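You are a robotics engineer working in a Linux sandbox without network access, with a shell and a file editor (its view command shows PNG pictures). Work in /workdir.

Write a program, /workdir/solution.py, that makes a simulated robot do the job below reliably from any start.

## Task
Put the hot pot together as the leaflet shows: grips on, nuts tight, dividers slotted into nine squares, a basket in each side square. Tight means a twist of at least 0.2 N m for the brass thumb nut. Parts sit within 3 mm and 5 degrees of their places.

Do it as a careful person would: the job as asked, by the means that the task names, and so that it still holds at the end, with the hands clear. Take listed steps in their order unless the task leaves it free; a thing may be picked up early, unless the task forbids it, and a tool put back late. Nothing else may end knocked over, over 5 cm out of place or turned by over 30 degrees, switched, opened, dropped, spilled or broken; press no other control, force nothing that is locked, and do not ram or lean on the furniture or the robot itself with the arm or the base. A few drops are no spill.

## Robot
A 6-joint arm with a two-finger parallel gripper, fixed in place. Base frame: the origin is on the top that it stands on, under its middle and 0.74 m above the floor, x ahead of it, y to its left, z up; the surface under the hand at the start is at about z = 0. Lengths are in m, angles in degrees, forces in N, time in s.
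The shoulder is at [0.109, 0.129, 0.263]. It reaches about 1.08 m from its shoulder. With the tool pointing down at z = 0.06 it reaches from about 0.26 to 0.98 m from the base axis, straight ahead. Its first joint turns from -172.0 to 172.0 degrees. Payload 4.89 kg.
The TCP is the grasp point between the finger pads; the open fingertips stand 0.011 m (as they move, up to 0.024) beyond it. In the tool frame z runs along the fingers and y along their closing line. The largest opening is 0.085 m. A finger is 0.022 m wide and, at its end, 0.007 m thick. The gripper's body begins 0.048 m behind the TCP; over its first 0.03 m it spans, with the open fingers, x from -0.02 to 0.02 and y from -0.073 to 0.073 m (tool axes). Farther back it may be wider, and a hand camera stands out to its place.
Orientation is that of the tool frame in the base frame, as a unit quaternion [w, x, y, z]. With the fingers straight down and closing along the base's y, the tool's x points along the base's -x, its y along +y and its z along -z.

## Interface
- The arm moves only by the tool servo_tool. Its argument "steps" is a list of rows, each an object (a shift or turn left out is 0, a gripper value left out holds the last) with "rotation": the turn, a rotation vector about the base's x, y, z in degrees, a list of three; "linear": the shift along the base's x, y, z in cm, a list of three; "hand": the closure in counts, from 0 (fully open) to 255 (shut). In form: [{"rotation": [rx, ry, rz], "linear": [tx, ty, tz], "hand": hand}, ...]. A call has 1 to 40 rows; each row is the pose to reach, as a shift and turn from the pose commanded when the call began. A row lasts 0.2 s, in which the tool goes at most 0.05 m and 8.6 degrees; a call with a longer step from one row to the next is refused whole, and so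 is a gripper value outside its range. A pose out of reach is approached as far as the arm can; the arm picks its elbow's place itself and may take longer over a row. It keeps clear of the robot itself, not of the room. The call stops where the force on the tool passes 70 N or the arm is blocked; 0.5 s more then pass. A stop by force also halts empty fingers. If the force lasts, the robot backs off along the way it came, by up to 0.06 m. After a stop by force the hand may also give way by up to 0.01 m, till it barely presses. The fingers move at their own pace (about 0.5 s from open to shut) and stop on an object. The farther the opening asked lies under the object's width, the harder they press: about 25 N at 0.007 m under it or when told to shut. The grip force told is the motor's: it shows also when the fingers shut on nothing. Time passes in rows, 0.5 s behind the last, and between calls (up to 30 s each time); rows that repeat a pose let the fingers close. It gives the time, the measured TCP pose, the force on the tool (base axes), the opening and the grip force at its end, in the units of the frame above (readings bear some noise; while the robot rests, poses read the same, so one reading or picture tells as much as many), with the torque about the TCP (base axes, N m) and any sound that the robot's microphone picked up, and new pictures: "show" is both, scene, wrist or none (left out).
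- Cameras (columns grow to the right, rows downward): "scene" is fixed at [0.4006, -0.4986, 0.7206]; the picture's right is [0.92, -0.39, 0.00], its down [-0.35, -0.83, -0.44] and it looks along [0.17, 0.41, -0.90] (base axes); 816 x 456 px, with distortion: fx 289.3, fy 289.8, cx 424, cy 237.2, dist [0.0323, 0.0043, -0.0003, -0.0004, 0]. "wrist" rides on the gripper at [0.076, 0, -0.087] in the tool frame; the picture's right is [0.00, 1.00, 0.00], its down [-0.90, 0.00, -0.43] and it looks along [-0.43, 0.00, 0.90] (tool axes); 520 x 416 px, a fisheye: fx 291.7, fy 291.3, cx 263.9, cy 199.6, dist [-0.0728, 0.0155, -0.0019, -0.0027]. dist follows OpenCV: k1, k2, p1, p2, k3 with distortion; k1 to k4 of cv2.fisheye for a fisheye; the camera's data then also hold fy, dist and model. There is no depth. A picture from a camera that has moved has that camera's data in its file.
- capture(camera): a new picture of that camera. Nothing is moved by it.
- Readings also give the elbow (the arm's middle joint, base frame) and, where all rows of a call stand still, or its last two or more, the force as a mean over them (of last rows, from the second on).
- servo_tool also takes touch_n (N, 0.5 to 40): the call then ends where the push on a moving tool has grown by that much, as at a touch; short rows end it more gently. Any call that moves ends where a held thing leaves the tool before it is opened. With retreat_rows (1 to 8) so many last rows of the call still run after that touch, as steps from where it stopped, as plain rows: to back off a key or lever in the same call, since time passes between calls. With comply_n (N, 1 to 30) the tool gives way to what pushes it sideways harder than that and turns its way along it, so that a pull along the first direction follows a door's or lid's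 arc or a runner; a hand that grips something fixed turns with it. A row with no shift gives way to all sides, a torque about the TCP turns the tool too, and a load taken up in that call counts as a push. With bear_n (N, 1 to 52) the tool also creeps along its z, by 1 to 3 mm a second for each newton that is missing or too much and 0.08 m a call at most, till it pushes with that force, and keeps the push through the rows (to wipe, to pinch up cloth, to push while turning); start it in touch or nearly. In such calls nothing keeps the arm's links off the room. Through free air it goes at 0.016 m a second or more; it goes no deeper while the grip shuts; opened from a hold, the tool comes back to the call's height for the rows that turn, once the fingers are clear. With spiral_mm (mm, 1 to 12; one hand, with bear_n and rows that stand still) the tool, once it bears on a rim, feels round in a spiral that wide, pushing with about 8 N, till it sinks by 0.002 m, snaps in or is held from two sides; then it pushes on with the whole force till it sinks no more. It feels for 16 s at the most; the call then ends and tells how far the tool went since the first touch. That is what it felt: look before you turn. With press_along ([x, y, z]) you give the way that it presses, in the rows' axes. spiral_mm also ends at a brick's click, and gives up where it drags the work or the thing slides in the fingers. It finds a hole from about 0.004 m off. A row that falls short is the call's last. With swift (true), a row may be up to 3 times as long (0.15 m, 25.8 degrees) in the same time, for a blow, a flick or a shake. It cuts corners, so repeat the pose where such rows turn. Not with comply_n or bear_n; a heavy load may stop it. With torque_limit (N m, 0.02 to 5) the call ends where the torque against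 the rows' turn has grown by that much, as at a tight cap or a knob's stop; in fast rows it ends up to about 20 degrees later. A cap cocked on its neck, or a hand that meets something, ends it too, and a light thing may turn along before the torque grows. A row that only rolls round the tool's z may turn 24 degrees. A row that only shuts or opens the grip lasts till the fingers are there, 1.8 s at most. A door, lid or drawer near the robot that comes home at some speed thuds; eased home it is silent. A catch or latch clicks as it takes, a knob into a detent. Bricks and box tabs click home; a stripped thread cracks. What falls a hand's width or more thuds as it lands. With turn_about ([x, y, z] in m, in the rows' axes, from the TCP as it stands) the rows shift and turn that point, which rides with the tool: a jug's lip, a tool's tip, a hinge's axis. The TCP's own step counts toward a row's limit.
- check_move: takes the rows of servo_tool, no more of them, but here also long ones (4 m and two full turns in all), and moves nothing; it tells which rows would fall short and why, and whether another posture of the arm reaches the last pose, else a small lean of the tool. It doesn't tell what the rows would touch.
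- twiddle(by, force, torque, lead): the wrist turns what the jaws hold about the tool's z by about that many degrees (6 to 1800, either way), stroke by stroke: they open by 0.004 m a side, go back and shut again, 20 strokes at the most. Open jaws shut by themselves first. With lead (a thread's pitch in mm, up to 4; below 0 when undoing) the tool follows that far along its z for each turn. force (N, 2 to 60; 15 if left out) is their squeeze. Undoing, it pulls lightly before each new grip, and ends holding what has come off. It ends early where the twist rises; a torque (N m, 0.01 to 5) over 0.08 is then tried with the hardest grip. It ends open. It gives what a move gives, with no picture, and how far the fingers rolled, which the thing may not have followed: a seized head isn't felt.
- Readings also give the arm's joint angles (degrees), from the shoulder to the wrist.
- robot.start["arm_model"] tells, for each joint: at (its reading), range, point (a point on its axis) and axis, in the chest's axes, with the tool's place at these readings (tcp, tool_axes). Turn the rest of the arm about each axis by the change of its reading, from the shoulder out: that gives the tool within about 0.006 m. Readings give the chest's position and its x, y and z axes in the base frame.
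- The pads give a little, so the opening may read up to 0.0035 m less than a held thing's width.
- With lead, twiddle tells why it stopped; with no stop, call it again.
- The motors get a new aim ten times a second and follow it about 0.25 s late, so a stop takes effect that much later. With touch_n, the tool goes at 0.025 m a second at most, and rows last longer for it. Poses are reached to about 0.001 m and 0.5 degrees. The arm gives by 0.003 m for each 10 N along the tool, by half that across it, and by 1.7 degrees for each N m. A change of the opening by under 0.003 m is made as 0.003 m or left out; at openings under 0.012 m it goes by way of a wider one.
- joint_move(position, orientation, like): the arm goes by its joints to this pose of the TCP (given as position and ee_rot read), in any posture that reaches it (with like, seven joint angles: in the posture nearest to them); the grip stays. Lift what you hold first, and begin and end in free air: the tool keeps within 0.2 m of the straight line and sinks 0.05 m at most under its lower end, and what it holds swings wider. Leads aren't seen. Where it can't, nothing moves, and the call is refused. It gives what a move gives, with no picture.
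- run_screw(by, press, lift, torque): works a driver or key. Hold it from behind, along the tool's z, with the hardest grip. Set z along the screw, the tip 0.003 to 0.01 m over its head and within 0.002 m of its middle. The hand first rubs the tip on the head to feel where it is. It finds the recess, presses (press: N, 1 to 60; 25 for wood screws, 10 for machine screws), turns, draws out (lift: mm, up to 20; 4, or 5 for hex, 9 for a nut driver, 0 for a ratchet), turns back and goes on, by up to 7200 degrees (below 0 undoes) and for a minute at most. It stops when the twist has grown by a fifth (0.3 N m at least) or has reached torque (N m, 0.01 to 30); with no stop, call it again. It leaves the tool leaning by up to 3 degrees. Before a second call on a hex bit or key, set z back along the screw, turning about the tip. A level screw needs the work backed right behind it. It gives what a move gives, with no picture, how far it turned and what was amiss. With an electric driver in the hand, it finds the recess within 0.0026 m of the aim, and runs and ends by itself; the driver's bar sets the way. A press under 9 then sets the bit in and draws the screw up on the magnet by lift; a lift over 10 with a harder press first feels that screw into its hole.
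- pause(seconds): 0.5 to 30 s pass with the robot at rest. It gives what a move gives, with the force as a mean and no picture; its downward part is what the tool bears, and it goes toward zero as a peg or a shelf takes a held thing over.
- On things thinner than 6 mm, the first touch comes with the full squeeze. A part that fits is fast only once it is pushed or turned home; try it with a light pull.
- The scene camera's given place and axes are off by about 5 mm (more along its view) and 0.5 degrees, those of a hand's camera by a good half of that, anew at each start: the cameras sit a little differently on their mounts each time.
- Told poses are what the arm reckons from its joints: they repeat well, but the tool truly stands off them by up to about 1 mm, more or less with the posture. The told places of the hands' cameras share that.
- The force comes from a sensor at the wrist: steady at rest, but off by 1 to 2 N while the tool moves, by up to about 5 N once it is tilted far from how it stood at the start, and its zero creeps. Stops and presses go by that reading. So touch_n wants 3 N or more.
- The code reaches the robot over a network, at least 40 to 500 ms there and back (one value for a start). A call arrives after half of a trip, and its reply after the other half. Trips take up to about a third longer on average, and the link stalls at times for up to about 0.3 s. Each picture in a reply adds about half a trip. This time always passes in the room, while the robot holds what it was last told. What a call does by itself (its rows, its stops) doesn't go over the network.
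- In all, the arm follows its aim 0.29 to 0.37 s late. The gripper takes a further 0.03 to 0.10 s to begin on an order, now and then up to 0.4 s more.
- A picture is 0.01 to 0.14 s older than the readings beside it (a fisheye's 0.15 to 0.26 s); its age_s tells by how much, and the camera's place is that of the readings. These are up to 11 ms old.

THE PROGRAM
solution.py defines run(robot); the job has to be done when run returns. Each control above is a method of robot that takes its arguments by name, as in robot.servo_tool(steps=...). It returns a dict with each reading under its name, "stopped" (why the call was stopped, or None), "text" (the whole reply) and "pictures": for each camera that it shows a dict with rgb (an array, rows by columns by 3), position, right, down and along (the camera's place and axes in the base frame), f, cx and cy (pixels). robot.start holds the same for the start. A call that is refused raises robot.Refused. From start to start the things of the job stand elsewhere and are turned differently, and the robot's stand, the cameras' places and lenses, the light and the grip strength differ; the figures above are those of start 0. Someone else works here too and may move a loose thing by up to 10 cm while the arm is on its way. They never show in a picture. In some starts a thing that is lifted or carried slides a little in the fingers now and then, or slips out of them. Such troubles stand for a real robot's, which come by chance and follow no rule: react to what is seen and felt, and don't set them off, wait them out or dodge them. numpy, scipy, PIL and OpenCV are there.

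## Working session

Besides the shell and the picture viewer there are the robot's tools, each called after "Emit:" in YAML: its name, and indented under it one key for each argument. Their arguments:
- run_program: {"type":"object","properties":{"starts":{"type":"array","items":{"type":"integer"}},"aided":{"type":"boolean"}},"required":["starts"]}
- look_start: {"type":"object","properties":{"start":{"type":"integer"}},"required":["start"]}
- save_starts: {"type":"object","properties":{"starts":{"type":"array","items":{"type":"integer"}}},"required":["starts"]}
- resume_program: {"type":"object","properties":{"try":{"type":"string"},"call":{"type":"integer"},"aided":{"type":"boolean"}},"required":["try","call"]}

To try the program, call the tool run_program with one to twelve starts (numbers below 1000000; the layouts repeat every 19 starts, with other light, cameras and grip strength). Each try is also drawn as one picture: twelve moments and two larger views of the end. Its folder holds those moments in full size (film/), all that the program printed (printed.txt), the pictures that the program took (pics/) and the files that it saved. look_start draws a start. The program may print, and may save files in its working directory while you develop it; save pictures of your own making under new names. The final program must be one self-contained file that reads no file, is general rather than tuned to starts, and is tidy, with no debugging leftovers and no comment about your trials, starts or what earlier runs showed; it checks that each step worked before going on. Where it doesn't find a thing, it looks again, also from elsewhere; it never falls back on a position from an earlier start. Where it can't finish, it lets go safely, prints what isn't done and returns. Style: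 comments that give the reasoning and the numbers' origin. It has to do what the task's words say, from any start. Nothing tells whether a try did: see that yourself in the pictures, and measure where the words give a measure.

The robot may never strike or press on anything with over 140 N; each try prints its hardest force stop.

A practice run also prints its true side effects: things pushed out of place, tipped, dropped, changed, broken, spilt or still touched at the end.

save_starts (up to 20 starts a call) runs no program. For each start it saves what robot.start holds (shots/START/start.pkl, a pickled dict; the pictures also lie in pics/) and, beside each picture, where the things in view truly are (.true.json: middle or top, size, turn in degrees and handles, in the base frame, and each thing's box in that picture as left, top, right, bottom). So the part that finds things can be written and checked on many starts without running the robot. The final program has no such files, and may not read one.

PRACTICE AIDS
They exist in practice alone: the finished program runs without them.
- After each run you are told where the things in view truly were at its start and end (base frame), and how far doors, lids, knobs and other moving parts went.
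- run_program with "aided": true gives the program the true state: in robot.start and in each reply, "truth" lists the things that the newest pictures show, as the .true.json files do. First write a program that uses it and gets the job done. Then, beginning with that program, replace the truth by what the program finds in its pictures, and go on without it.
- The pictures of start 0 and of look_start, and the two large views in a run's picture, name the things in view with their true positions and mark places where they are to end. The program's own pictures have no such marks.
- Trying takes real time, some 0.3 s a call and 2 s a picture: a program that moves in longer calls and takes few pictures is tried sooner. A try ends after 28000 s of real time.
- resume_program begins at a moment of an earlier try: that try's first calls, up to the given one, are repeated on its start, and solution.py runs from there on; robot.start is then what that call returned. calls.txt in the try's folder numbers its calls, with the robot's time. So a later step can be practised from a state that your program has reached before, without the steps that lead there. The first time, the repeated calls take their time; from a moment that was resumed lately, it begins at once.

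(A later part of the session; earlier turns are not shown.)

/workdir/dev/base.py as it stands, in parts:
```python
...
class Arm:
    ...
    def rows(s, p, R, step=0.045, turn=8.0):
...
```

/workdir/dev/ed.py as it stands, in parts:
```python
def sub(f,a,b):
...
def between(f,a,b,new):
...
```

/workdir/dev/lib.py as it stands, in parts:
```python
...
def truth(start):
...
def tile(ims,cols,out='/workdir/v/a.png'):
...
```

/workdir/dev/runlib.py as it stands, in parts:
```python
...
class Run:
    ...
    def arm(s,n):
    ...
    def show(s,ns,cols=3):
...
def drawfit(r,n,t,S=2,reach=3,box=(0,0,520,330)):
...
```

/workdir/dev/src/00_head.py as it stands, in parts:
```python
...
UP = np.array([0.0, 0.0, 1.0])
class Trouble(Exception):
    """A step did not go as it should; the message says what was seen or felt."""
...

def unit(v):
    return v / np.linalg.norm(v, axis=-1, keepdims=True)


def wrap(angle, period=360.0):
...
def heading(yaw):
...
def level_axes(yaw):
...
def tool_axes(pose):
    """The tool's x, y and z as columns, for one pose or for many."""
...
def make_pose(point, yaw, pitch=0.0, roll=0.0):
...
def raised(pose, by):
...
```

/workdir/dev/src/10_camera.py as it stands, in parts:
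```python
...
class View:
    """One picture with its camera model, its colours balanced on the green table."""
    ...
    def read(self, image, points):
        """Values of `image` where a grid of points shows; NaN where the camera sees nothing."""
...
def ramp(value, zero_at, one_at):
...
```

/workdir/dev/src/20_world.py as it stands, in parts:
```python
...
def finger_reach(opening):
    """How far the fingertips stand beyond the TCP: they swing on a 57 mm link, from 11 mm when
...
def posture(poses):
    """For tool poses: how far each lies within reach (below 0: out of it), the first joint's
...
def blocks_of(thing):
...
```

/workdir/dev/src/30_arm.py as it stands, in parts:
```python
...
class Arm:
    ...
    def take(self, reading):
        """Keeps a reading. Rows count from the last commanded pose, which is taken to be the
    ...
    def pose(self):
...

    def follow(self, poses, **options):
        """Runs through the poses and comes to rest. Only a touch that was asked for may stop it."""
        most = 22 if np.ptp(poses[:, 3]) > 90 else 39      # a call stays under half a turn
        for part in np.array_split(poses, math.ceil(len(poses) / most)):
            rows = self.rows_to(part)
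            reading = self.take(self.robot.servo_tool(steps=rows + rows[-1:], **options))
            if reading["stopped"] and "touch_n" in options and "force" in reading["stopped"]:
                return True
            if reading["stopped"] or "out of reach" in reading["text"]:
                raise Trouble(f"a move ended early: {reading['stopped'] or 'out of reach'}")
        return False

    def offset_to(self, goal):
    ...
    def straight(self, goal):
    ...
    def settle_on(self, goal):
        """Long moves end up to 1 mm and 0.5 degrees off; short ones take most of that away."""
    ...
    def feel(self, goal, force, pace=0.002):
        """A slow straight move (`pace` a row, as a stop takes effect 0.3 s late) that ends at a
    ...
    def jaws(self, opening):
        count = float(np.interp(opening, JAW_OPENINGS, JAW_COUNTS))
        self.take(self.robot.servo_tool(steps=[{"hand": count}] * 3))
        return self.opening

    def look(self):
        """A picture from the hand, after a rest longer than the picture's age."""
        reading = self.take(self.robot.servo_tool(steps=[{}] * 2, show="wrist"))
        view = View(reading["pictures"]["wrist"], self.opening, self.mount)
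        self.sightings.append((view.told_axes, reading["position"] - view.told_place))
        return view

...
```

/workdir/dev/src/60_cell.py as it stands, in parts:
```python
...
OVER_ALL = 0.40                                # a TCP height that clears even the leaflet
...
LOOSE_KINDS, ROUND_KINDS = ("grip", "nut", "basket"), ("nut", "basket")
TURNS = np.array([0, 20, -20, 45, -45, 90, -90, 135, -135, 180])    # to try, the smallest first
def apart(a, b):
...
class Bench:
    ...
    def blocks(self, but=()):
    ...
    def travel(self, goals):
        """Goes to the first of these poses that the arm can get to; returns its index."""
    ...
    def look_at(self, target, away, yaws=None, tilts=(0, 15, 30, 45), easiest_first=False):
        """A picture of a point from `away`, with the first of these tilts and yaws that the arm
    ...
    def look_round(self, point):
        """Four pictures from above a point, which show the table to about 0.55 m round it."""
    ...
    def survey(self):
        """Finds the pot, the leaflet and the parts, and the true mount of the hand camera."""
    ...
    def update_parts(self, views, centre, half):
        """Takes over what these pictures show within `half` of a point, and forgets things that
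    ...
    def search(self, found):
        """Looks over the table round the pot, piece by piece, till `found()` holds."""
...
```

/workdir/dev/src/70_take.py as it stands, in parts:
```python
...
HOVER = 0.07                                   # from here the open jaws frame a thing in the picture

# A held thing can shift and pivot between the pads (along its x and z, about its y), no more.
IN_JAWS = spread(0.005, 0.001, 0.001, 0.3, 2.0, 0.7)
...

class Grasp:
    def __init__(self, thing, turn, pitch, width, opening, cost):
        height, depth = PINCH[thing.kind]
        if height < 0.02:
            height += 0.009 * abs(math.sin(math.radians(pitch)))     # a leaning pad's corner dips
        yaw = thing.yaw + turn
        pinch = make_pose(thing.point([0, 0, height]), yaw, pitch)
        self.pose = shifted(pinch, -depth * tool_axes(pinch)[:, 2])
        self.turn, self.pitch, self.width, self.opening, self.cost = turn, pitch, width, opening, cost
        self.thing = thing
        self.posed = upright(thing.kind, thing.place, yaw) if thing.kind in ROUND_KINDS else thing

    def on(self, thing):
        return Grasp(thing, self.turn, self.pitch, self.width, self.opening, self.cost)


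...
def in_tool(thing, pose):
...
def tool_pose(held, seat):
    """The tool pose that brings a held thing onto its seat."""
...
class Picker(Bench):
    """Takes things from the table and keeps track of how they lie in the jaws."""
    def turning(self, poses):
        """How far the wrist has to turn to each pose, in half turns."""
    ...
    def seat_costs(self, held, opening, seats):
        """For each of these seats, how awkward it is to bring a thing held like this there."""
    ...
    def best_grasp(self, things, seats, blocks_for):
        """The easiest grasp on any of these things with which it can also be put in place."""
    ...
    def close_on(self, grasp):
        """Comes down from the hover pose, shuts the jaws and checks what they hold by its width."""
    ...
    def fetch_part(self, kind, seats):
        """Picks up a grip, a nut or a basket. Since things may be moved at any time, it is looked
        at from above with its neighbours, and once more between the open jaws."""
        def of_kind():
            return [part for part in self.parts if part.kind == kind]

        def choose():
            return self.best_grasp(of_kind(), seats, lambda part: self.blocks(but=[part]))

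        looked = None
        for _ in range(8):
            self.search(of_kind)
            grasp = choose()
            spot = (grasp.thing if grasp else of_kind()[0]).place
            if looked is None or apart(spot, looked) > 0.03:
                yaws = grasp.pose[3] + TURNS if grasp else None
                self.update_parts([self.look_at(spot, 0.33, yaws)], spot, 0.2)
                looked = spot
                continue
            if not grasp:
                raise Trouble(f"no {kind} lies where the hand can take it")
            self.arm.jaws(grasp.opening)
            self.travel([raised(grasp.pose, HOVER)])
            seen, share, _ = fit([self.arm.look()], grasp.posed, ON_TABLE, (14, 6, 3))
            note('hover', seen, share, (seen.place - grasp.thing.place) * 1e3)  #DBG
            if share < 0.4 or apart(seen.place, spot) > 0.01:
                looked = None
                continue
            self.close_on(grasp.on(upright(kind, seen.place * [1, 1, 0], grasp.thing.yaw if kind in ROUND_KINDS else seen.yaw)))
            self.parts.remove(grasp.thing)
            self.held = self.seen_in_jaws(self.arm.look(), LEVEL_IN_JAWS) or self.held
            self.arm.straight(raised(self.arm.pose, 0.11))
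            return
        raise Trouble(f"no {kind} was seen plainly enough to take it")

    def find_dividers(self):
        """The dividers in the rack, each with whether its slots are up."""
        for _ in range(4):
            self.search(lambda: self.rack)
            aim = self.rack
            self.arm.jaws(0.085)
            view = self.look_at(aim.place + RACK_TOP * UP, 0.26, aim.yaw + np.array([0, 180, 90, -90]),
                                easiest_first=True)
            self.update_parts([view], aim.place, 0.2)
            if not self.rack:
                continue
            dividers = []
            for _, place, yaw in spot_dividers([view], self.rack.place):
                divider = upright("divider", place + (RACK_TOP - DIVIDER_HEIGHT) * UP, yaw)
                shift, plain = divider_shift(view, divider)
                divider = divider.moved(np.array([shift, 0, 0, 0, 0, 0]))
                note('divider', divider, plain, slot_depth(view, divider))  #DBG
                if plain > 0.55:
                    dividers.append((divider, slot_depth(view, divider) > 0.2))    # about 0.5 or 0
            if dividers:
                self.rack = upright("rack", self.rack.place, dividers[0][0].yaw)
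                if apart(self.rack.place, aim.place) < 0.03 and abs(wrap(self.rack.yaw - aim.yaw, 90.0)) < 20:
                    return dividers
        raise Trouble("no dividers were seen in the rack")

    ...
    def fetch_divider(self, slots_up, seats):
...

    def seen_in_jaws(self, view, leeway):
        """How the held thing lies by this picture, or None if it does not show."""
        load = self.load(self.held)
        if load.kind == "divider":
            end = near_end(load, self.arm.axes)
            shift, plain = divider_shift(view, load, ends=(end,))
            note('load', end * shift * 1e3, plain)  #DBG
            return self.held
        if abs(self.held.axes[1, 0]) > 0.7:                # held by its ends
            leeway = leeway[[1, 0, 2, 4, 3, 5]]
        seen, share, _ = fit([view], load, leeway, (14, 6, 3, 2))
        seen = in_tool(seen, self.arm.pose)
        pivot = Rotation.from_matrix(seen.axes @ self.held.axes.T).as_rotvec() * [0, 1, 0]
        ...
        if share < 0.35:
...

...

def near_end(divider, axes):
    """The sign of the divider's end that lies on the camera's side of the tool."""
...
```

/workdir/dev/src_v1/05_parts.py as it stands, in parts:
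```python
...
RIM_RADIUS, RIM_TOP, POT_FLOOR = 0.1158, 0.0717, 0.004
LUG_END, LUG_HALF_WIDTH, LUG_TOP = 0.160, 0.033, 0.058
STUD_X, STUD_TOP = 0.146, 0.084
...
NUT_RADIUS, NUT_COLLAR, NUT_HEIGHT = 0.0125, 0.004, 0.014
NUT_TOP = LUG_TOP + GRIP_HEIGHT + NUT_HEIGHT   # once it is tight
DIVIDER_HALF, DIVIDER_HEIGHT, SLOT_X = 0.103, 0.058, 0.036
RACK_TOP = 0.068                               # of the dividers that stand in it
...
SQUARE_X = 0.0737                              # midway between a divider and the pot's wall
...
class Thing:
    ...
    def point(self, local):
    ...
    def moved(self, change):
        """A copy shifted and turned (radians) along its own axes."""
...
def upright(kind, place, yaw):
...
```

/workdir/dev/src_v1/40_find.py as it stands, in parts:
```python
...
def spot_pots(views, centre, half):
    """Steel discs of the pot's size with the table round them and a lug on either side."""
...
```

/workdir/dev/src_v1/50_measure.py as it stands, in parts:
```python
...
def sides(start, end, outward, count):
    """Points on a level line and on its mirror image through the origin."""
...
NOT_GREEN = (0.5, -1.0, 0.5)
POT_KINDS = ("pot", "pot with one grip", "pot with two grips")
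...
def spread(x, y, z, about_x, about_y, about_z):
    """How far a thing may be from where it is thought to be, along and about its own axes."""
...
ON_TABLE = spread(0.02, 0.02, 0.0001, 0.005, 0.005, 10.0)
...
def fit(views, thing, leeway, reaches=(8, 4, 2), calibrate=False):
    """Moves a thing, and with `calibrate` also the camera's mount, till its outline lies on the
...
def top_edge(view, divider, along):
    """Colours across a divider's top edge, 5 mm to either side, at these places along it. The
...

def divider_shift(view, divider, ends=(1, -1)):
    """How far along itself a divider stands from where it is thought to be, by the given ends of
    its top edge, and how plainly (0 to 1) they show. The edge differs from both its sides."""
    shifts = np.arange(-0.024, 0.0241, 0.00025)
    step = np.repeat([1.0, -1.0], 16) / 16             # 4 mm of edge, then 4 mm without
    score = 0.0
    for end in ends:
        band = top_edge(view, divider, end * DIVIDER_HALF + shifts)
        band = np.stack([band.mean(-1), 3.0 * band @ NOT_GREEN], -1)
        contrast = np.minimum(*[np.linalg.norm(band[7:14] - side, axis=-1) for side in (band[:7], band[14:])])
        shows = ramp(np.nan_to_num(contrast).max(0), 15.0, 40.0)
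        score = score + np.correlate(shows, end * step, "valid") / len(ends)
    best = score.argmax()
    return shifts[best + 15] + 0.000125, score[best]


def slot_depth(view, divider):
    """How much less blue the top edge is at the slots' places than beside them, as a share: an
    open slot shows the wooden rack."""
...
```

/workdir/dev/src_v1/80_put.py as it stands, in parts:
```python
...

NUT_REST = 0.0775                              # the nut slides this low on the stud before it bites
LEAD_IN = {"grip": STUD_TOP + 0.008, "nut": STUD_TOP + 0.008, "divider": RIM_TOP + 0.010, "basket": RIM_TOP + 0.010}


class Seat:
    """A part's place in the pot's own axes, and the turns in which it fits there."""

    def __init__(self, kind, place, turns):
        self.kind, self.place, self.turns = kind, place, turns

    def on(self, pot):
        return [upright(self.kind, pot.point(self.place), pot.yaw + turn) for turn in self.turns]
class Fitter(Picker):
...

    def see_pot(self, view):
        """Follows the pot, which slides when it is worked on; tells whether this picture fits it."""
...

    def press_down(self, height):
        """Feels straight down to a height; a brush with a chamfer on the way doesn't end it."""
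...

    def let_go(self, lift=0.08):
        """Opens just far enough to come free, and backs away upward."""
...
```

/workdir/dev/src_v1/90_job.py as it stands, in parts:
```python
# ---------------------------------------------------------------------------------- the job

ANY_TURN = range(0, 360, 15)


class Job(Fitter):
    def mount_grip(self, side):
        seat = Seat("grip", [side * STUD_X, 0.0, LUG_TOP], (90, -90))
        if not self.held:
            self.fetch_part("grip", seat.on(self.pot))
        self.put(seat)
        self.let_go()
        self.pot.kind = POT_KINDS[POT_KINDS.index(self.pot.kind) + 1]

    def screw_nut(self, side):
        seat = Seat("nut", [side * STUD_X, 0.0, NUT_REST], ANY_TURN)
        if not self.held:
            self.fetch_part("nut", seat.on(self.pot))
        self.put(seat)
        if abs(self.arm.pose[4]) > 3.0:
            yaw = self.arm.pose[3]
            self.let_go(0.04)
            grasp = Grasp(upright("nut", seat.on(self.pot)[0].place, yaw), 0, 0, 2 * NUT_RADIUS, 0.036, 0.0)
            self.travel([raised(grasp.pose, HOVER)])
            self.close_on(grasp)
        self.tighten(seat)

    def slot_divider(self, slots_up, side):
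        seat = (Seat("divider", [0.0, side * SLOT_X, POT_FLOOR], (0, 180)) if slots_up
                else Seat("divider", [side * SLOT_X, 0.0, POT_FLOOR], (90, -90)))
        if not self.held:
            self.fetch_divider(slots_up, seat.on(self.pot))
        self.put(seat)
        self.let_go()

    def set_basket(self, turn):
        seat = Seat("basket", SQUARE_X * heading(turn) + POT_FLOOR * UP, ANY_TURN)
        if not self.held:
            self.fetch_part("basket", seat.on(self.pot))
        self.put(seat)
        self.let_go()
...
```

```bash
cd /workdir/dev && cat > /tmp/e.py <<'EOF'
exec(open('/workdir/dev/ed.py').read())
sub('00_head.py','''def unit(v):''','''class Dropped(Trouble):
    """What the hand held has left it."""


def unit(v):''')
sub('30_arm.py','''            reading = self.take(self.robot.servo_tool(steps=rows + rows[-1:], **options))
            if reading["stopped"] and "touch_n" in options and "force" in reading["stopped"]:
                return True
            if reading["stopped"] or "out of reach" in reading["text"]:
                raise Trouble(f"a move ended early: {reading['stopped'] or 'out of reach'}")
        return False
''','''            stop = self.servo(rows + rows[-1:], **options)
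            if "force" in stop and "touch_n" in options:
                return True
            if stop or "out of reach" in self.reading["text"]:
                raise Trouble(f"a move ended early: {stop or 'out of reach'}")
        return False
''')
sub('30_arm.py','''    def follow(self, poses, **options):''','''    def servo(self, rows, **options):
        """Runs the rows; returns why they were stopped, if they were."""
        stop = self.take(self.robot.servo_tool(steps=rows, **options))["stopped"] or ""
        if "left the tool" in stop:
            raise Dropped("it slipped out of the fingers")
        return stop

    def follow(self, poses, **options):''')
sub('30_arm.py','''        self.take(self.robot.servo_tool(steps=[{"hand": count}] * 3))''','''        self.servo([{"hand": count}] * 3)''')
sub('30_arm.py','''        reading = self.take(self.robot.servo_tool(steps=[{}] * 2, show="wrist"))
        view = View(reading["pictures"]["wrist"], self.opening, self.mount)
        self.sightings.append((view.told_axes, reading["position"] - view.told_place))''','''        self.servo([{}] * 2, show="wrist")
        view = View(self.reading["pictures"]["wrist"], self.opening, self.mount)
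        self.sightings.append((view.told_axes, self.reading["position"] - view.told_place))''')

between('50_measure.py','def divider_shift(view','def slot_depth','''def divider_shift(view, divider, ends=(1, -1)):
    """How far along itself a divider stands from where it is thought to be, by the given ends of
    its top edge, and how plainly (0 to 1) they show. The edge differs from both its sides."""
    shifts = np.arange(-0.034, 0.0341, 0.00025)
    step = np.repeat([1.0, -1.0], 16) / 16             # 4 mm of edge, then 4 mm without
    scores = []
    for end in ends:
        band = top_edge(view, divider, end * DIVIDER_HALF + shifts)
        band = np.stack([band.mean(-1), 3.0 * band @ NOT_GREEN], -1)
        contrast = np.minimum(*[np.linalg.norm(band[7:14] - side, axis=-1) for side in (band[:7], band[14:])])
        shows = ramp(contrast.max(0), 12.0, 36.0)
        scores.append(np.nan_to_num(np.correlate(shows, end * step, "valid")))
    score = (np.mean(scores, 0) + np.min(scores, 0)) / 2
    best = score.argmax()
    return shifts[best + 15] + 0.000125, score[best]


''')

between('70_take.py',"# A held thing can shift",'class Grasp:','''# The pads leave a thing free along its x. It may also slide downward in them, and pivot a little.
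IN_JAWS = spread(0.005, 0.001, 0.00002, 0.2, 0.02, 0.7)
SLIDING = spread(0.0002, 0.0002, 0.005, 0.3, 1.0, 0.7)


''')
between('70_take.py','''        looked = None
        for _ in range(8):''','    def find_dividers','''        looked = None
        for _ in range(10):
            self.search(of_kind)
            grasp = choose()
            spot = (grasp.thing if grasp else of_kind()[0]).place
            if looked is None or apart(spot, looked) > 0.03:
                yaws = grasp.pose[3] + TURNS if grasp else None
                self.update_parts([self.look_at(spot, 0.33, yaws)], spot, 0.2)
                looked = spot
                continue
            if not grasp:
                raise Trouble(f"no {kind} lies where the hand can take it")
            self.arm.jaws(grasp.opening)
            self.travel([raised(grasp.pose, HOVER)])
            seen, share, _ = fit([self.arm.look()], grasp.posed, ON_TABLE, (14, 6, 3))
            note('hover', seen, share, (seen.place - grasp.thing.place) * 1e3)  #DBG
            if share < 0.4:
                looked = None
                continue
            grasp.thing.place = seen.place * [1, 1, 0]
            if kind not in ROUND_KINDS:
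                grasp.thing.axes = level_axes(seen.yaw)
            if apart(seen.place, spot) < 0.006:
                self.parts.remove(grasp.thing)
                self.close_on(grasp.on(grasp.thing))
                self.held = self.seen_in_jaws(self.arm.look(), IN_JAWS)[0]
                self.arm.straight(raised(self.arm.pose, 0.11))
                return
        raise Trouble(f"no {kind} was seen plainly enough to take it")

''')
sub('70_take.py',"aim.place + RACK_TOP * UP, 0.26,","aim.place + RACK_TOP * UP, 0.28,")
sub('70_take.py',"if plain > 0.55:","if plain > 0.3:")
between('70_take.py','    def seen_in_jaws(self','def near_end','''    def seen_in_jaws(self, view, leeway, lower=0.0):
        """How the held thing lies by this picture, and how well that fits. Where it fits badly,
        what was thought before stands."""
        if abs(self.held.axes[1, 0]) > 0.7:                # held by its ends
            leeway = leeway[[1, 0, 2, 4, 3, 5]]
        load = self.load(self.held)
        load.place[2] -= lower
        seen, share, _ = fit([view], load, leeway, (8, 4, 2))
        seen = in_tool(seen, self.arm.pose)
        pivot = Rotation.from_matrix(seen.axes @ self.held.axes.T).as_rotvec() * [0, 1, 0]
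        note('load', seen.kind, lower, (seen.place - self.held.place) * 1e3, np.degrees(pivot[1]), share)  #DBG
        if share < 0.4:
            return self.held, 0.0
        return Thing(seen.kind, seen.place * [1, 0, 1], Rotation.from_rotvec(pivot).as_matrix() @ self.held.axes), share

    def see_slide(self, view):
        """Follows a held grip or nut that has slid down in the jaws."""
        seen, _ = max((self.seen_in_jaws(view, SLIDING, lower) for lower in (0.0, 0.005)), key=lambda fitted: fitted[1])
        if np.linalg.norm(seen.place - self.held.place) > 0.001:
            note('SLID')  #DBG
            self.held = seen


''')

between('80_put.py','NUT_REST =','class Seat:','''NUT_REST = 0.0775                              # the nut slides this low on the stud before it bites

# The height of a thing's foot from which it is felt down, with room for a slide in the jaws.
LEAD_IN = {"grip": STUD_TOP + 0.012, "nut": STUD_TOP + 0.012, "divider": RIM_TOP + 0.016, "basket": RIM_TOP + 0.016}
# So close to its seat's height a thing can't be standing on an edge any more. For grips and nuts
# that is less than they may slide, so the camera has to follow them.
NEARLY_DOWN = {"grip": 0.002, "nut": 0.002, "divider": 0.018, "basket": 0.022}
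SMALL_KINDS = ("grip", "nut")


''')
between('80_put.py','    def see_pot(self, view):','    def let_go(','''    def see_pot(self, views):
        """Follows the pot, which slides when it is worked on; tells whether the pictures fit it."""
        pot, share, _ = fit(views, self.pot, ON_TABLE)
        note('pot', pot, share, (pot.place - self.pot.place) * 1e3)  #DBG
        if share < 0.4 or apart(pot.place, self.pot.place) > 0.015:
            return False
        self.pot.place, self.pot.axes = pot.place * [1, 1, 0], level_axes(pot.yaw)
        return True

    def look_into_pot(self, *yaws):
        """Measures the pot from above its middle. The camera's errors drop out between opposite
        yaws, and also with the one yaw that the hand will have at work."""
        away = 0.31 if self.held and self.held.kind == "basket" else 0.26
        for _ in range(3):
            views = [self.look_at(self.pot.point([0, 0, 0.06]), away, yaw + TURNS, (15, 0, 30)) for yaw in yaws]
            if self.see_pot(views):
                return views
            for _, place, turn in spot_pots(views, self.pot.place, 0.15)[:1]:
                pot = upright(self.pot.kind, place, self.pot.yaw + wrap(turn - self.pot.yaw, 180.0))
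                self.pot = fit(views, pot, ON_TABLE, (14, 6, 3))[0]
        raise Trouble("the pot is not where it was")

    def pot_stands(self, view):
        """Checks the pot in a picture from just over a seat. Over a lug too little of it shows
        for a measurement, but enough to tell that it was moved."""
        if self.held.kind not in SMALL_KINDS:
            return self.see_pot([view])
        pot, share, _ = fit([view], self.pot, ON_TABLE)
        note('pot stands', share, (pot.place - self.pot.place) * 1e3)  #DBG
        return share > 0.4 and apart(pot.place, self.pot.place) < 0.008

    def press_down(self, height, nearly):
        """Feels straight down to a little under a height, and tells whether it met anything. A
        brush with a chamfer on the way doesn't end it."""
        for _ in range(3):
            before = self.arm.point[2]
            if not self.arm.feel(make_pose([*self.arm.point[:2], height - 0.004], *self.arm.pose[3:]), 6.0):
                return False
            note('lowered', (self.arm.point[2] - height) * 1e3, self.arm.reading['ft_force'])  #DBG
            if self.arm.point[2] < height + nearly or before - self.arm.point[2] < 0.003:
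                break
        return True

    def lower(self, seat):
        """Feels the held thing down to its seat, and round for it if it stands on an edge."""
        def height():
            return tool_pose(self.held, seat)[2]

        for on_edge in (False, True):
            if on_edge:
                self.arm.servo([{}] * 5, bear_n=10.0, spiral_mm=2.5, press_along=[0, 0, -1])
                note('spiral', (self.arm.pose - tool_pose(self.held, seat))[:3] * 1e3, [l for l in self.arm.reading['text'].split('\\n') if 'went' in l])  #DBG
                self.arm.straight(raised(self.arm.pose, 0.001))
            if not self.press_down(height(), 0.002):
                return False
            if seat.kind in SMALL_KINDS and self.arm.point[2] > height() + NEARLY_DOWN[seat.kind]:
                self.see_slide(self.arm.look())
            if self.arm.point[2] < height() + NEARLY_DOWN[seat.kind]:
                return True
        return False

    def put(self, seat):
        """Brings the held thing onto its seat, and still holds it."""
        lift = LEAD_IN[seat.kind] - seat.place[2]
        for again in range(4):
            costs = self.seat_costs(self.held, self.width + 0.012, seat.on(self.pot))
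            choice = costs.argmin()
            if costs[choice] == np.inf:
                raise Trouble(f"the hand cannot get to the {seat.kind}'s place")

            def lead_in():
                return raised(tool_pose(self.held, seat.on(self.pot)[choice]), lift)

            if again:
                self.look_into_pot(lead_in()[3])
            self.travel([lead_in()])
            view = self.arm.look()
            if not again and not self.pot_stands(view):
                continue
            if seat.kind in SMALL_KINDS:
                self.see_slide(view)
            self.arm.settle_on(lead_in())
            if self.lower(seat.on(self.pot)[choice]):
                return
            self.arm.straight(raised(self.arm.pose, lead_in()[2] - self.arm.point[2]))
        raise Trouble(f"the {seat.kind} does not go into its place")

''')
between('80_put.py','    def let_go(',None,'''    def let_go(self):
        """Opens just far enough to come free, and backs away upward."""
        self.held = None
        self.arm.jaws(min(0.085, max(self.width + 0.010, 0.014)))
        self.arm.straight(raised(self.arm.pose, HOVER))

    def tighten(self, seat):
        """Turns down the nut that sits on this stud. It runs 5.5 mm on a 1 mm thread, after up to
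        a turn to catch it. The stop at 0.25 N m is a quarter more than is asked and about all
        that a weak grip holds; fingers that slip on the tight nut still work it a little tighter."""
        nuts = seat.on(self.pot)
        grasps = [Grasp(nut, 0, 0, 2 * NUT_RADIUS, 0.036, 0.0) for nut in nuts]
        grasps.sort(key=lambda grasp: self.turning([grasp.pose])[0])
        self.arm.jaws(grasps[0].opening)
        grasp = grasps[self.travel([raised(grasp.pose, HOVER) for grasp in grasps])]
        self.close_on(grasp)
        self.held = None
        lowest = grasp.pose[2] - (NUT_REST + NUT_HEIGHT - NUT_TOP)
        for torque in [0.25] * 8 + [0.22] * 3:
            lead = 1.0 if self.arm.point[2] > lowest + 0.0015 else 0.01    # no lower than the nut goes
            reading = self.arm.take(self.robot.twiddle(by=720, force=15, torque=torque, lead=lead))
            note('twiddle', self.arm.pose[2:4] * [1e3, 1], [l for l in reading['text'].split('\\n')[12:]], [(t['centre'], t['yaw']) for t in reading.get('truth', []) if 'nut' in t['name'] and t['centre'][2] > 0.05])  #DBG
            if "torque" in (reading["stopped"] or "") and self.arm.point[2] < lowest + 0.003:
                self.arm.take(self.robot.twiddle(by=90, force=15, torque=0.32, lead=0.01))
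                note('twiddle', [l for l in self.arm.reading['text'].split('\\n')[12:]])  #DBG
                self.arm.straight(raised(self.arm.pose, HOVER))
                return
            if self.arm.point[2] < lowest - 0.001:
                self.arm.straight(raised(self.arm.pose, lowest - self.arm.point[2]))
        self.arm.straight(raised(self.arm.pose, HOVER))
        raise Trouble("the nut does not come tight")


''')
EOF
python3 /tmp/e.py && ./build.sh; cd /workdir; cat > /tmp/a.py <<'EOF'
exec(open('/workdir/dev/runlib.py').read())
def note(*a): pass
res={}
for s in (1,2,5,6,7,8,9,10,11,12):
    r=Run(f'018_start{s}'); L=open(f'runs/{r.run}/log.txt').read().split('\n')
    for l in L:
        m=re.match(r'\[(\d+) [\d.]+\] grasp (grip|nut)\[([-\d.]+),([-\d.]+),([-\d.]+) yaw ([-\d.]+).*\] (\d+) (-?\d+) ',l)
        if not m or float(m[5])>5: continue
        n=int(m[1]); p=Picker.__new__(Picker); p.arm=r.arm(n+1)
        g=Grasp(upright(m[2],[float(m[3])/1e3,float(m[4])/1e3,0],float(m[6])),int(m[7]),int(m[8]),0,0,0)
        p.held=in_tool(g.posed,p.arm.pose); p.held.axes=in_tool(g.posed,g.pose).axes
        p.held,sh0=p.seen_in_jaws(r.view(n+1),IN_JAWS); ref=p.held
        out=f'{s} {m[2]} p{m[8]} {sh0:.2f}'
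        if n+6 not in r.png: continue
        p.arm=r.arm(n+6); v=r.view(n+6); down=-UP@p.arm.axes
        for fake in (0,0.003,0.006):
            p.held=Thing(ref.kind,ref.place-fake*down,ref.axes)
            seen,sh=max((p.seen_in_jaws(v,SLIDING,lo) for lo in (0,0.005)),key=lambda f:f[1])
            d=p.arm.axes@(seen.place-ref.place)*1e3
            out+=f' | {np.hypot(*d[:2]):.1f} {d[2]:5.1f} {sh:.2f}'
        print(out)
EOF
python3 /tmp/a.py
```

```text
1433 solution.py
1 grip p0 0.99 | 0.2   0.4 1.00 | 0.2   0.4 1.00 | 0.2   0.4 1.00
1 grip p-45 0.98 | 0.4  -1.4 0.94 | 0.4  -1.4 0.94 | 0.4  -1.4 0.94
1 nut p0 0.64 | 0.2  -0.1 0.57 | 0.2  -0.1 0.57 | 0.2  -0.1 0.57
1 nut p-15 0.52 | 0.0   0.0 0.00 | 0.0   3.0 0.00 | 0.0   6.0 0.00
2 grip p0 0.99 | 0.1   0.1 0.93 | 0.1   0.1 0.93 | 0.1   0.1 0.93
2 grip p-15 0.97 | 0.3   0.7 1.00 | 0.3   0.7 1.00 | 0.3   0.7 1.00
2 nut p0 0.90 | 0.1   0.6 0.65 | 0.1   0.6 0.65 | 0.1   0.5 0.65
2 nut p0 0.89 | 0.2   0.6 0.72 | 0.2   0.6 0.72 | 0.3   0.6 0.72
5 grip p0 0.96 | 0.5   0.5 0.96 | 0.5   0.5 0.96 | 0.5   0.5 0.96
5 grip p0 1.00 | 0.5   0.5 0.93 | 0.5   0.5 0.93 | 0.5   0.5 0.93
5 nut p0 0.72 | 0.2   0.7 0.85 | 0.2   0.7 0.83 | 0.2   0.7 0.88
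5 nut p-15 0.46 | 0.0   0.0 0.00 | 0.0   3.0 0.00 | 0.0   6.0 0.00
6 grip p0 1.01 | 0.1   0.3 1.00 | 0.1   0.3 1.00 | 0.1   0.3 1.00
6 grip p-30 0.97 | 0.1   0.4 1.00 | 0.1   0.4 1.00 | 0.1   0.4 1.00
6 nut p0 0.79 | 0.2   0.1 0.65 | 0.2   0.1 0.61 | 0.2   0.1 0.65
6 nut p-30 0.87 | 0.2  -2.9 0.87 | 0.1  -2.7 0.87 | 0.1  -2.8 0.87
7 grip p0 0.99 | 0.2  -0.8 1.00 | 0.2  -0.8 0.99 | 0.2  -0.8 0.99
7 grip p30 0.71 | 0.4  -3.1 1.00 | 0.4  -3.1 1.00 | 0.4  -3.1 1.00
7 nut p0 0.98 | 0.2   0.5 0.90 | 0.1   0.5 0.90 | 0.2   0.5 0.90
7 nut p-15 0.60 | 0.1   0.1 0.50 | 0.1   0.1 0.50 | 0.1   0.2 0.50
8 grip p0 0.98 | 0.3  -0.5 0.89 | 0.3  -0.5 0.90 | 0.3  -0.5 0.90
8 grip p0 0.89 | 0.1  -0.2 0.84 | 0.1  -0.2 0.84 | 0.1  -0.2 0.84
8 nut p0 0.79 | 0.2   0.7 0.81 | 0.2   0.7 0.81 | 0.3   0.7 0.81
8 nut p0 0.77 | 0.1   0.9 0.70 | 0.2   0.9 0.70 | 0.2   0.9 0.72
9 grip p0 0.96 | 0.0   0.1 0.84 | 0.0   0.1 0.84 | 0.0   0.1 0.84
9 grip p-15 1.00 | 0.5  -0.6 0.96 | 0.5  -0.6 0.96 | 0.5  -0.6 0.96
9 nut p0 0.94 | 0.2  -0.3 0.74 | 0.2  -0.3 0.74 | 0.2  -0.3 0.74
9 nut p-30 0.90 | 0.2   1.6 0.73 | 0.2   1.7 0.73 | 0.2   1.8 0.76
10 grip p0 1.00 | 0.1  -5.3 0.94 | 0.1  -5.2 0.94 | 0.1  -5.2 0.94
10 grip p0 1.00 | 0.3  -0.6 0.96 | 0.3  -0.6 0.96 | 0.3  -0.5 0.96
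10 nut p0 1.00 | 0.3   0.1 0.91 | 0.3   0.1 0.91 | 0.3   0.1 0.91
11 grip p0 0.98 | 0.4  -3.6 0.99 | 0.4  -3.5 0.99 | 0.4  -3.6 1.00
11 grip p30 0.95 | 0.4   0.2 0.97 | 0.4   0.2 0.97 | 0.4   0.2 0.97
12 grip p0 0.80 | 0.0  -0.6 0.81 | 0.0  -0.6 0.81 | 0.0  -0.6 0.82
12 nut p0 0.98 | 0.2  -0.1 0.70 | 0.2  -0.1 0.72 | 0.2  -0.1 0.72
12 nut p0 1.00 | 0.1   0.5 0.70 | 0.1   0.5 0.70 | 0.1   0.4 0.70
```

```bash
cd /workdir; cat > /tmp/a.py <<'EOF'
exec(open('/workdir/dev/runlib.py').read())
def note(*a): pass
ims=[]
for s,k in ((1,3),(5,3),(7,3)):
    r=Run(f'018_start{s}'); L=open(f'runs/{r.run}/log.txt').read().split('\n')
    ms=[m for m in (re.match(r'\[(\d+) [\d.]+\] grasp (grip|nut)\[([-\d.]+),([-\d.]+),([-\d.]+) yaw ([-\d.]+).*\] (\d+) (-?\d+) ',l) for l in L) if m and float(m[5])<5]
    m=ms[k]
    n=int(m[1]); p=Picker.__new__(Picker); p.arm=r.arm(n+1)
    g=Grasp(upright(m[2],[float(m[3])/1e3,float(m[4])/1e3,0],float(m[6])),int(m[7]),int(m[8]),0,0,0)
    p.held=in_tool(g.posed,p.arm.pose); p.held.axes=in_tool(g.posed,g.pose).axes
    p.held,sh0=p.seen_in_jaws(r.view(n+1),IN_JAWS)
    ims.append(drawfit(r,n+1,p.load(p.held),4,3,(204,190,120,110)))
    p.arm=r.arm(n+6); ims.append(drawfit(r,n+6,p.load(p.held),4,3,(204,190,120,110)))
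tile([ims[i] for i in (0,2,4,1,3,5)],3)
EOF
python3 /tmp/a.py
```

```text
(no output)
```

View /workdir/v/a.png

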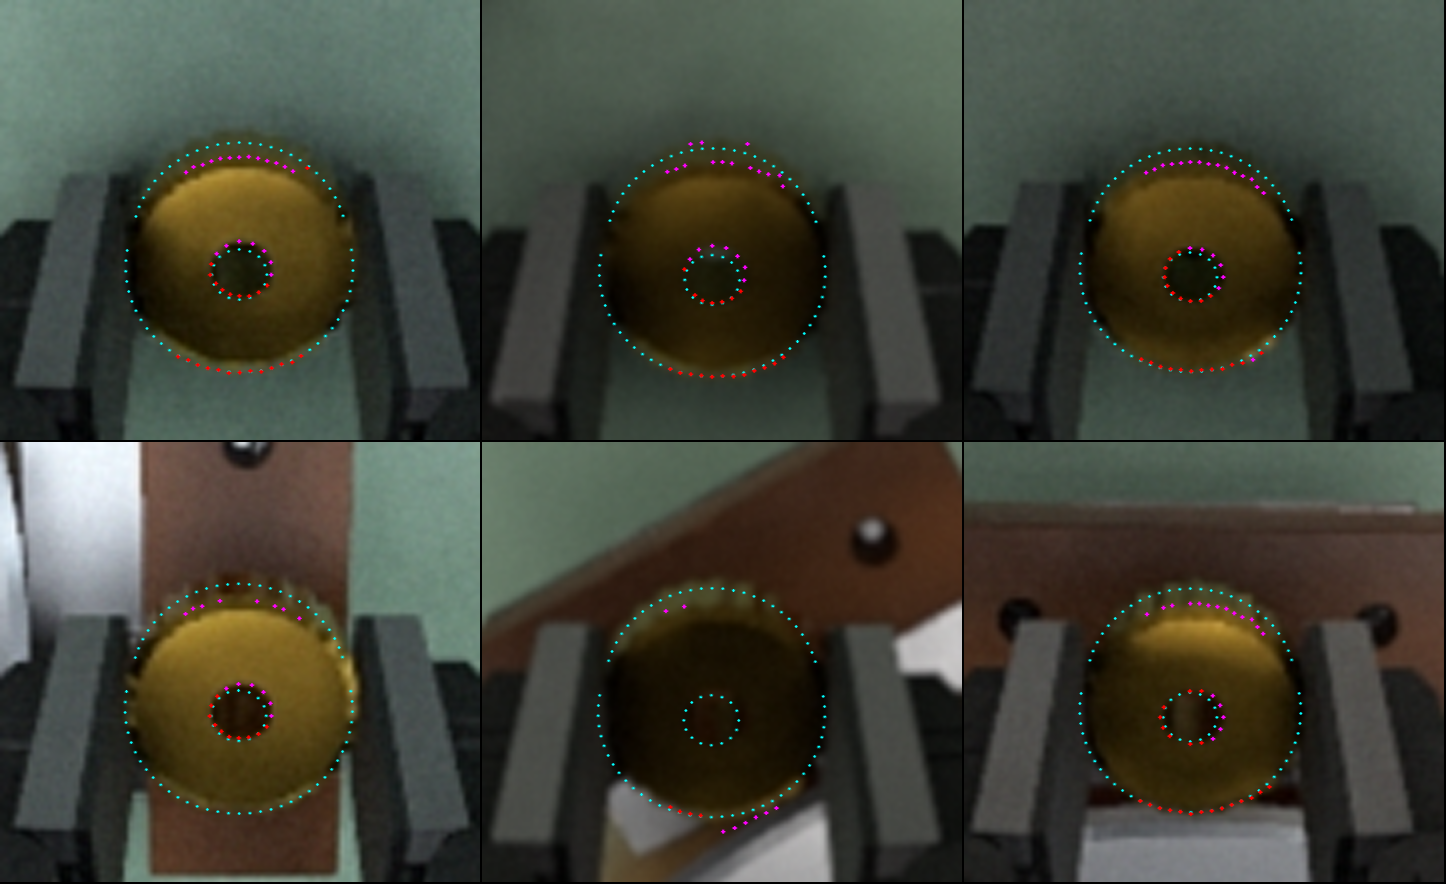

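```bash
cd /workdir/dev && cat > /tmp/e.py <<'EOF'
exec(open('/workdir/dev/ed.py').read())
sub('70_take.py',"def seen_in_jaws(self, view, leeway, lower=0.0):","def seen_in_jaws(self, view, leeway, lower=0.0):")
sub('70_take.py',"fit([view], load, leeway, (8, 4, 2))","fit([view], load, leeway, (10, 5, 2))")
sub('70_take.py','"""Follows a held grip or nut that has slid down in the jaws."""','"""Follows a held grip that has slid down in the jaws."""')
between('80_put.py',"# So close to its seat's",'class Seat:','''# So close to its seat's height a thing can't be standing on an edge any more, and may have slid
# by as much. A grip may slide by more than that, so the camera has to follow it.
NEARLY_DOWN = {"grip": 0.003, "nut": 0.005, "divider": 0.018, "basket": 0.022}


''')
sub('80_put.py',"if self.held.kind not in SMALL_KINDS:","if self.held.kind in (\"divider\", \"basket\"):")
sub('80_put.py',"if seat.kind in SMALL_KINDS and self.arm","if seat.kind == \"grip\" and self.arm")
sub('80_put.py',"if seat.kind in SMALL_KINDS:\n","if seat.kind == \"grip\":\n")
sub('80_put.py','''    def __init__(self, kind, place, turns):
        self.kind, self.place, self.turns = kind, place, turns
''','''    def __init__(self, kind, place, turns, slots_up=False):
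        self.kind, self.place, self.turns, self.slots_up = kind, np.array(place), turns, slots_up
''')
sub('80_put.py',"def press_down(self, height, nearly):","def press_down(self, height):")
sub('80_put.py',"height + nearly or","height + 0.002 or")
sub('80_put.py',"self.press_down(height(), 0.002)","self.press_down(height())")
between('80_put.py','    def tighten(',None,'''    def top_is_at(self, point):
        """Presses lightly on a point with a fingertip, and tells whether it is met at its height."""
        self.arm.jaws(0.0)
        taps = [make_pose(point - 0.003 * heading(yaw + 90.0) + finger_reach(0.0) * UP, yaw)
                for yaw in self.arm.pose[3] + TURNS]
        tap = taps[self.travel([raised(tap, 0.035) for tap in taps])]
        met = self.press_down(tap[2]) and abs(self.arm.point[2] - tap[2]) < 0.0025
        self.arm.straight(raised(tap, HOVER))
        return met

    def sits(self, seat):
        """Checks a part that was just let go of, by sight or by touch."""
        wanted = seat.on(self.pot)[0]
        if seat.kind == "divider":
            return self.top_is_at(wanted.point([0, 0, DIVIDER_HEIGHT]))
        if seat.kind == "nut":
            return True            # taking it anew to turn it will tell
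        if seat.kind == "basket":
            wanted.kind = "knob"   # the steel cup hardly shows against the pot
        seen, share, _ = fit([self.arm.look()], wanted, ON_TABLE, (10, 5, 2))
        note('sits', seat.kind, share, (seen.place - wanted.place) * 1e3)  #DBG
        return share > 0.35 and apart(seen.place, wanted.place) < 0.002

    def tighten(self, seat):
        """Turns down the nut that sits on this stud. It runs 5.5 mm on a 1 mm thread, after up to
        a turn to catch it. The stop at 0.25 N m is a quarter more than is asked and about all
        that a weak grip holds; fingers that slip on the tight nut still work it a little tighter."""
        grasps = [Grasp(nut, 0, 0, 2 * NUT_RADIUS, 0.036, 0.0) for nut in seat.on(self.pot)]
        grasps.sort(key=lambda grasp: self.turning([grasp.pose])[0])
        self.arm.jaws(grasps[0].opening)
        grasp = grasps[self.travel([raised(grasp.pose, HOVER) for grasp in grasps])]
        self.close_on(grasp)
        self.held = None
        lowest = grasp.pose[2] - (NUT_REST + NUT_HEIGHT - NUT_TOP)
        for torque in [0.25] * 8 + [0.22] * 3:
            lead = 1.0 if self.arm.point[2] > lowest + 0.0015 else 0.01    # no lower than the nut goes
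            stop = self.arm.take(self.robot.twiddle(by=720, force=15, torque=torque, lead=lead))["stopped"] or ""
            note('twiddle', self.arm.pose[2:4] * [1e3, 1], [l for l in self.arm.reading['text'].split('\\n')[12:]], [(t['centre'], t['yaw']) for t in self.arm.reading.get('truth', []) if 'nut' in t['name'] and t['centre'][2] > 0.05])  #DBG
            if "torque" in stop:
                self.arm.take(self.robot.twiddle(by=90, force=15, torque=0.32, lead=0.01))
                note('twiddle', [l for l in self.arm.reading['text'].split('\\n')[12:]])  #DBG
                break
            if self.arm.point[2] < lowest - 0.001:
                self.arm.straight(raised(self.arm.pose, lowest - self.arm.point[2]))
        self.arm.straight(raised(self.arm.pose, HOVER))
        if "torque" not in stop or not self.top_is_at(self.pot.point([*seat.place[:2], NUT_TOP])):
            raise Trouble("the nut does not come tight on its grip")


''')
open('/workdir/dev/src/90_job.py','w').write('''# ---------------------------------------------------------------------------------- the job

ANY_TURN = range(0, 360, 15)
SEATS = ([Seat("grip", [side * STUD_X, 0.0, LUG_TOP], (90, -90)) for side in (1, -1)]
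         + [Seat("nut", [side * STUD_X, 0.0, NUT_REST], ANY_TURN) for side in (1, -1)]
         + [Seat("divider", [0.0, side * SLOT_X, POT_FLOOR], (0, 180), slots_up=True) for side in (1, -1)]
         + [Seat("divider", [side * SLOT_X, 0.0, POT_FLOOR], (90, -90)) for side in (1, -1)]
         + [Seat("basket", SQUARE_X * heading(turn) + POT_FLOOR * UP, ANY_TURN) for turn in (0.0, 90.0, 180.0, 270.0)])


class Job(Fitter):
    def fill(self, seat):
        if not self.held:
            if seat.kind in ("grip", "nut"):
                self.look_into_pot(self.arm.pose[3], self.arm.pose[3] + 180.0)
            if seat.kind == "divider":
                self.fetch_divider(seat.slots_up, seat.on(self.pot))
            else:
                self.fetch_part(seat.kind, seat.on(self.pot))
        self.put(seat)
        self.let_go()
        if not self.sits(seat):
            raise Trouble("it does not sit")
        if seat.kind == "grip":
            self.pot.kind = POT_KINDS[POT_KINDS.index(self.pot.kind) + 1]
        if seat.kind == "nut":
            self.tighten(seat)
        if seat.kind == "basket":
            self.in_pot.append(seat.on(self.pot)[0])


def run(robot):
    job = Job(robot)
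    job.survey()
    for seat in SEATS:
        note('==', seat.kind)  #DBG
        for _ in range(3):
            try:
                job.fill(seat)
                break
            except Dropped:
                print(f"{seat.kind}: dropped")
                job.held = None
                spot = job.arm.point * [1, 1, 0]
                job.arm.straight(raised(job.arm.pose, 0.08))
                job.arm.jaws(0.085)
                for turn in (0, 90, 180, 270):
                    job.look_at(spot + 0.03 * UP, 0.3, turn + TURNS, (25, 10, 0))
                return
            except Trouble as trouble:
                print(f"{seat.kind}: {trouble}")
                note('TROUBLE', trouble)  #DBG
                job.arm.look()
        else:
            return
    job.look_into_pot(job.arm.pose[3])
''')
EOF
python3 /tmp/e.py && ./build.sh
cat > /workdir/dev/plan.py <<'EOF'
"""kinematic dry run of the planner on the true layouts"""
exec(open('/workdir/dev/lib.py').read())
exec(open('/workdir/dev/src/90_job.py').read())
def note(*a): pass
class FakeArm:
    def __init__(s,p): s.pose=make_pose(p,0.0); s.opening=0.085; s.len=0; s.mount=np.zeros(6)
    point=property(lambda s:s.pose[:3]); axes=property(lambda s:tool_axes(s.pose))
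    def follow(s,rows,**k):
        assert posture(rows)[0].min()>-0.012,'reach'
        s.len+=len(rows); s.pose=rows[-1].copy(); s.pose[3]=wrap(s.pose[3]); return False
    def straight(s,g): s.follow(np.array([g]))
    def jaws(s,o): s.opening=o; return o
    def look(s): return None
def layout(k,rng=None):
    T=truth(k); st=pickle.load(open(f'/workdir/shots/{k}/start.pkl','rb'))
    J=json.load(open('/workdir/dev/layouts.json'))[str(k)]
    j=Job.__new__(Job); j.arm=FakeArm([*st['position'][:2],0.4]); j.held=None; j.in_pot=[]
    j.pot=upright('pot',J['pot'][:2]+[0],J['pot'][2]); j.leaflet=upright('leaflet',J['leaflet'][:2]+[0],J['leaflet'][2]); j.rack=upright('rack',J['rack'][:2]+[0],J['rack'][2])
    j.parts=[upright(kind,p[:2]+[0],p[2]) for kind in LOOSE_KINDS for p in J[kind]]
    return j
def dry(j):
    bad=[]; info=[]
    j.look_round(j.pot.place+OVER_ALL*UP)
    divs=[(j.rack.moved(np.array([0,y,0.01,0,0,0])),i<2) for i,y in enumerate((-.06,-.02,.02,.06))]
    for d,_ in divs: d.kind='divider'
    for seat in SEATS:
        try:
            seats=seat.on(j.pot)
            if seat.kind in('grip','nut'):
                for y in (j.arm.pose[3],j.arm.pose[3]+180): j.look_at(j.pot.point([0,0,.06]),0.26,y+TURNS,(15,0,30))
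            if seat.kind=='divider':
                j.look_at(j.rack.place+RACK_TOP*UP,0.28,j.rack.yaw+np.array([0,180,90,-90]),easiest_first=True)
                g=j.best_grasp([d for d,u in divs if u==seat.slots_up],seats,lambda d:j.blocks(but=[j.rack])+[b for o,_ in divs if o is not d for b in blocks_of(o)])
                if not g: raise Trouble('no grasp')
                divs=[x for x in divs if x[0] is not g.thing]
            else:
                ch=lambda: j.best_grasp([p for p in j.parts if p.kind==seat.kind],seats,lambda p:j.blocks(but=[p]))
                g=ch()
                if not g: raise Trouble('no grasp')
                j.look_at(g.thing.place,0.33,g.pose[3]+TURNS); g=ch()
            info.append(f'{g.pitch}'+('e' if seat.kind=='grip' and g.turn%180 else ''))
            j.arm.jaws(g.opening); j.travel([raised(g.pose,HOVER)]); j.arm.straight(g.pose); j.width=j.arm.jaws(g.width)
            if seat.kind!='divider': j.parts.remove(g.thing)
            j.held=in_tool(g.posed,g.pose); j.arm.straight(raised(g.pose,0.11))
            c=j.seat_costs(j.held,j.width+0.012,seats)
            goal=tool_pose(j.held,seats[c.argmin()]); j.travel([raised(goal,LEAD_IN[seat.kind]-seat.place[2])]); j.arm.straight(goal); j.let_go()
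            if seat.kind=='basket': j.in_pot.append(seats[0])
        except (Trouble,AssertionError) as t:
            bad.append(f'{seat.kind}: {t} @{sys.exc_info()[2].tb_lineno}'); j.held=None
    return info,bad
if __name__=='__main__':
    for k in map(int,sys.argv[1:] or range(19)):
        t=time.time(); j=layout(k); info,bad=dry(j); print(k,' '.join(info),j.arm.len,bad,round(time.time()-t))
EOF
cd /workdir; python3 - <<'EOF'
exec(open('/workdir/dev/lib.py').read())
for k in range(19):
    T=truth(k); print(k,{n.split()[-1]:len(v) for n,v in T.items()})
EOF
ls shots | wc -l; grep -h calib runs/01[0-2]*/log.txt | wc -l
```

```text
1443 solution.py
0 {'pot': 1, 'divider': 4, 'basket': 4, 'grip': 2, 'nut': 2}
1 {}
2 {'pot': 1, 'divider': 4, 'basket': 4, 'grip': 2, 'nut': 2, 'rack': 1}
3 {'pot': 1, 'divider': 4, 'basket': 4, 'grip': 2, 'nut': 2, 'leaflet': 1}
4 {}
5 {'pot': 1, 'divider': 4, 'basket': 4, 'grip': 2, 'nut': 2}
6 {'pot': 1, 'divider': 4, 'basket': 4, 'grip': 2, 'nut': 2}
7 {'pot': 1, 'divider': 4, 'basket': 4, 'grip': 2, 'nut': 2, 'leaflet': 1}
8 {'pot': 1, 'divider': 4, 'basket': 4, 'grip': 2, 'nut': 2}
9 {'pot': 1, 'divider': 4, 'basket': 4, 'grip': 2, 'nut': 2}
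10 {'pot': 1, 'divider': 4, 'basket': 4, 'grip': 2, 'nut': 2}
11 {'pot': 1, 'divider': 4, 'basket': 4, 'grip': 2, 'nut': 2}
12 {}
13 {'pot': 1, 'divider': 4, 'basket': 4, 'grip': 2, 'nut': 2}
14 {'pot': 1, 'divider': 4, 'basket': 4, 'grip': 2, 'nut': 2, 'leaflet': 1}
15 {}
16 {'pot': 1, 'divider': 4, 'basket': 4, 'grip': 2, 'nut': 2}
17 {'pot': 1, 'divider': 4, 'basket': 4, 'grip': 2, 'nut': 2}
18 {}
19
5
```

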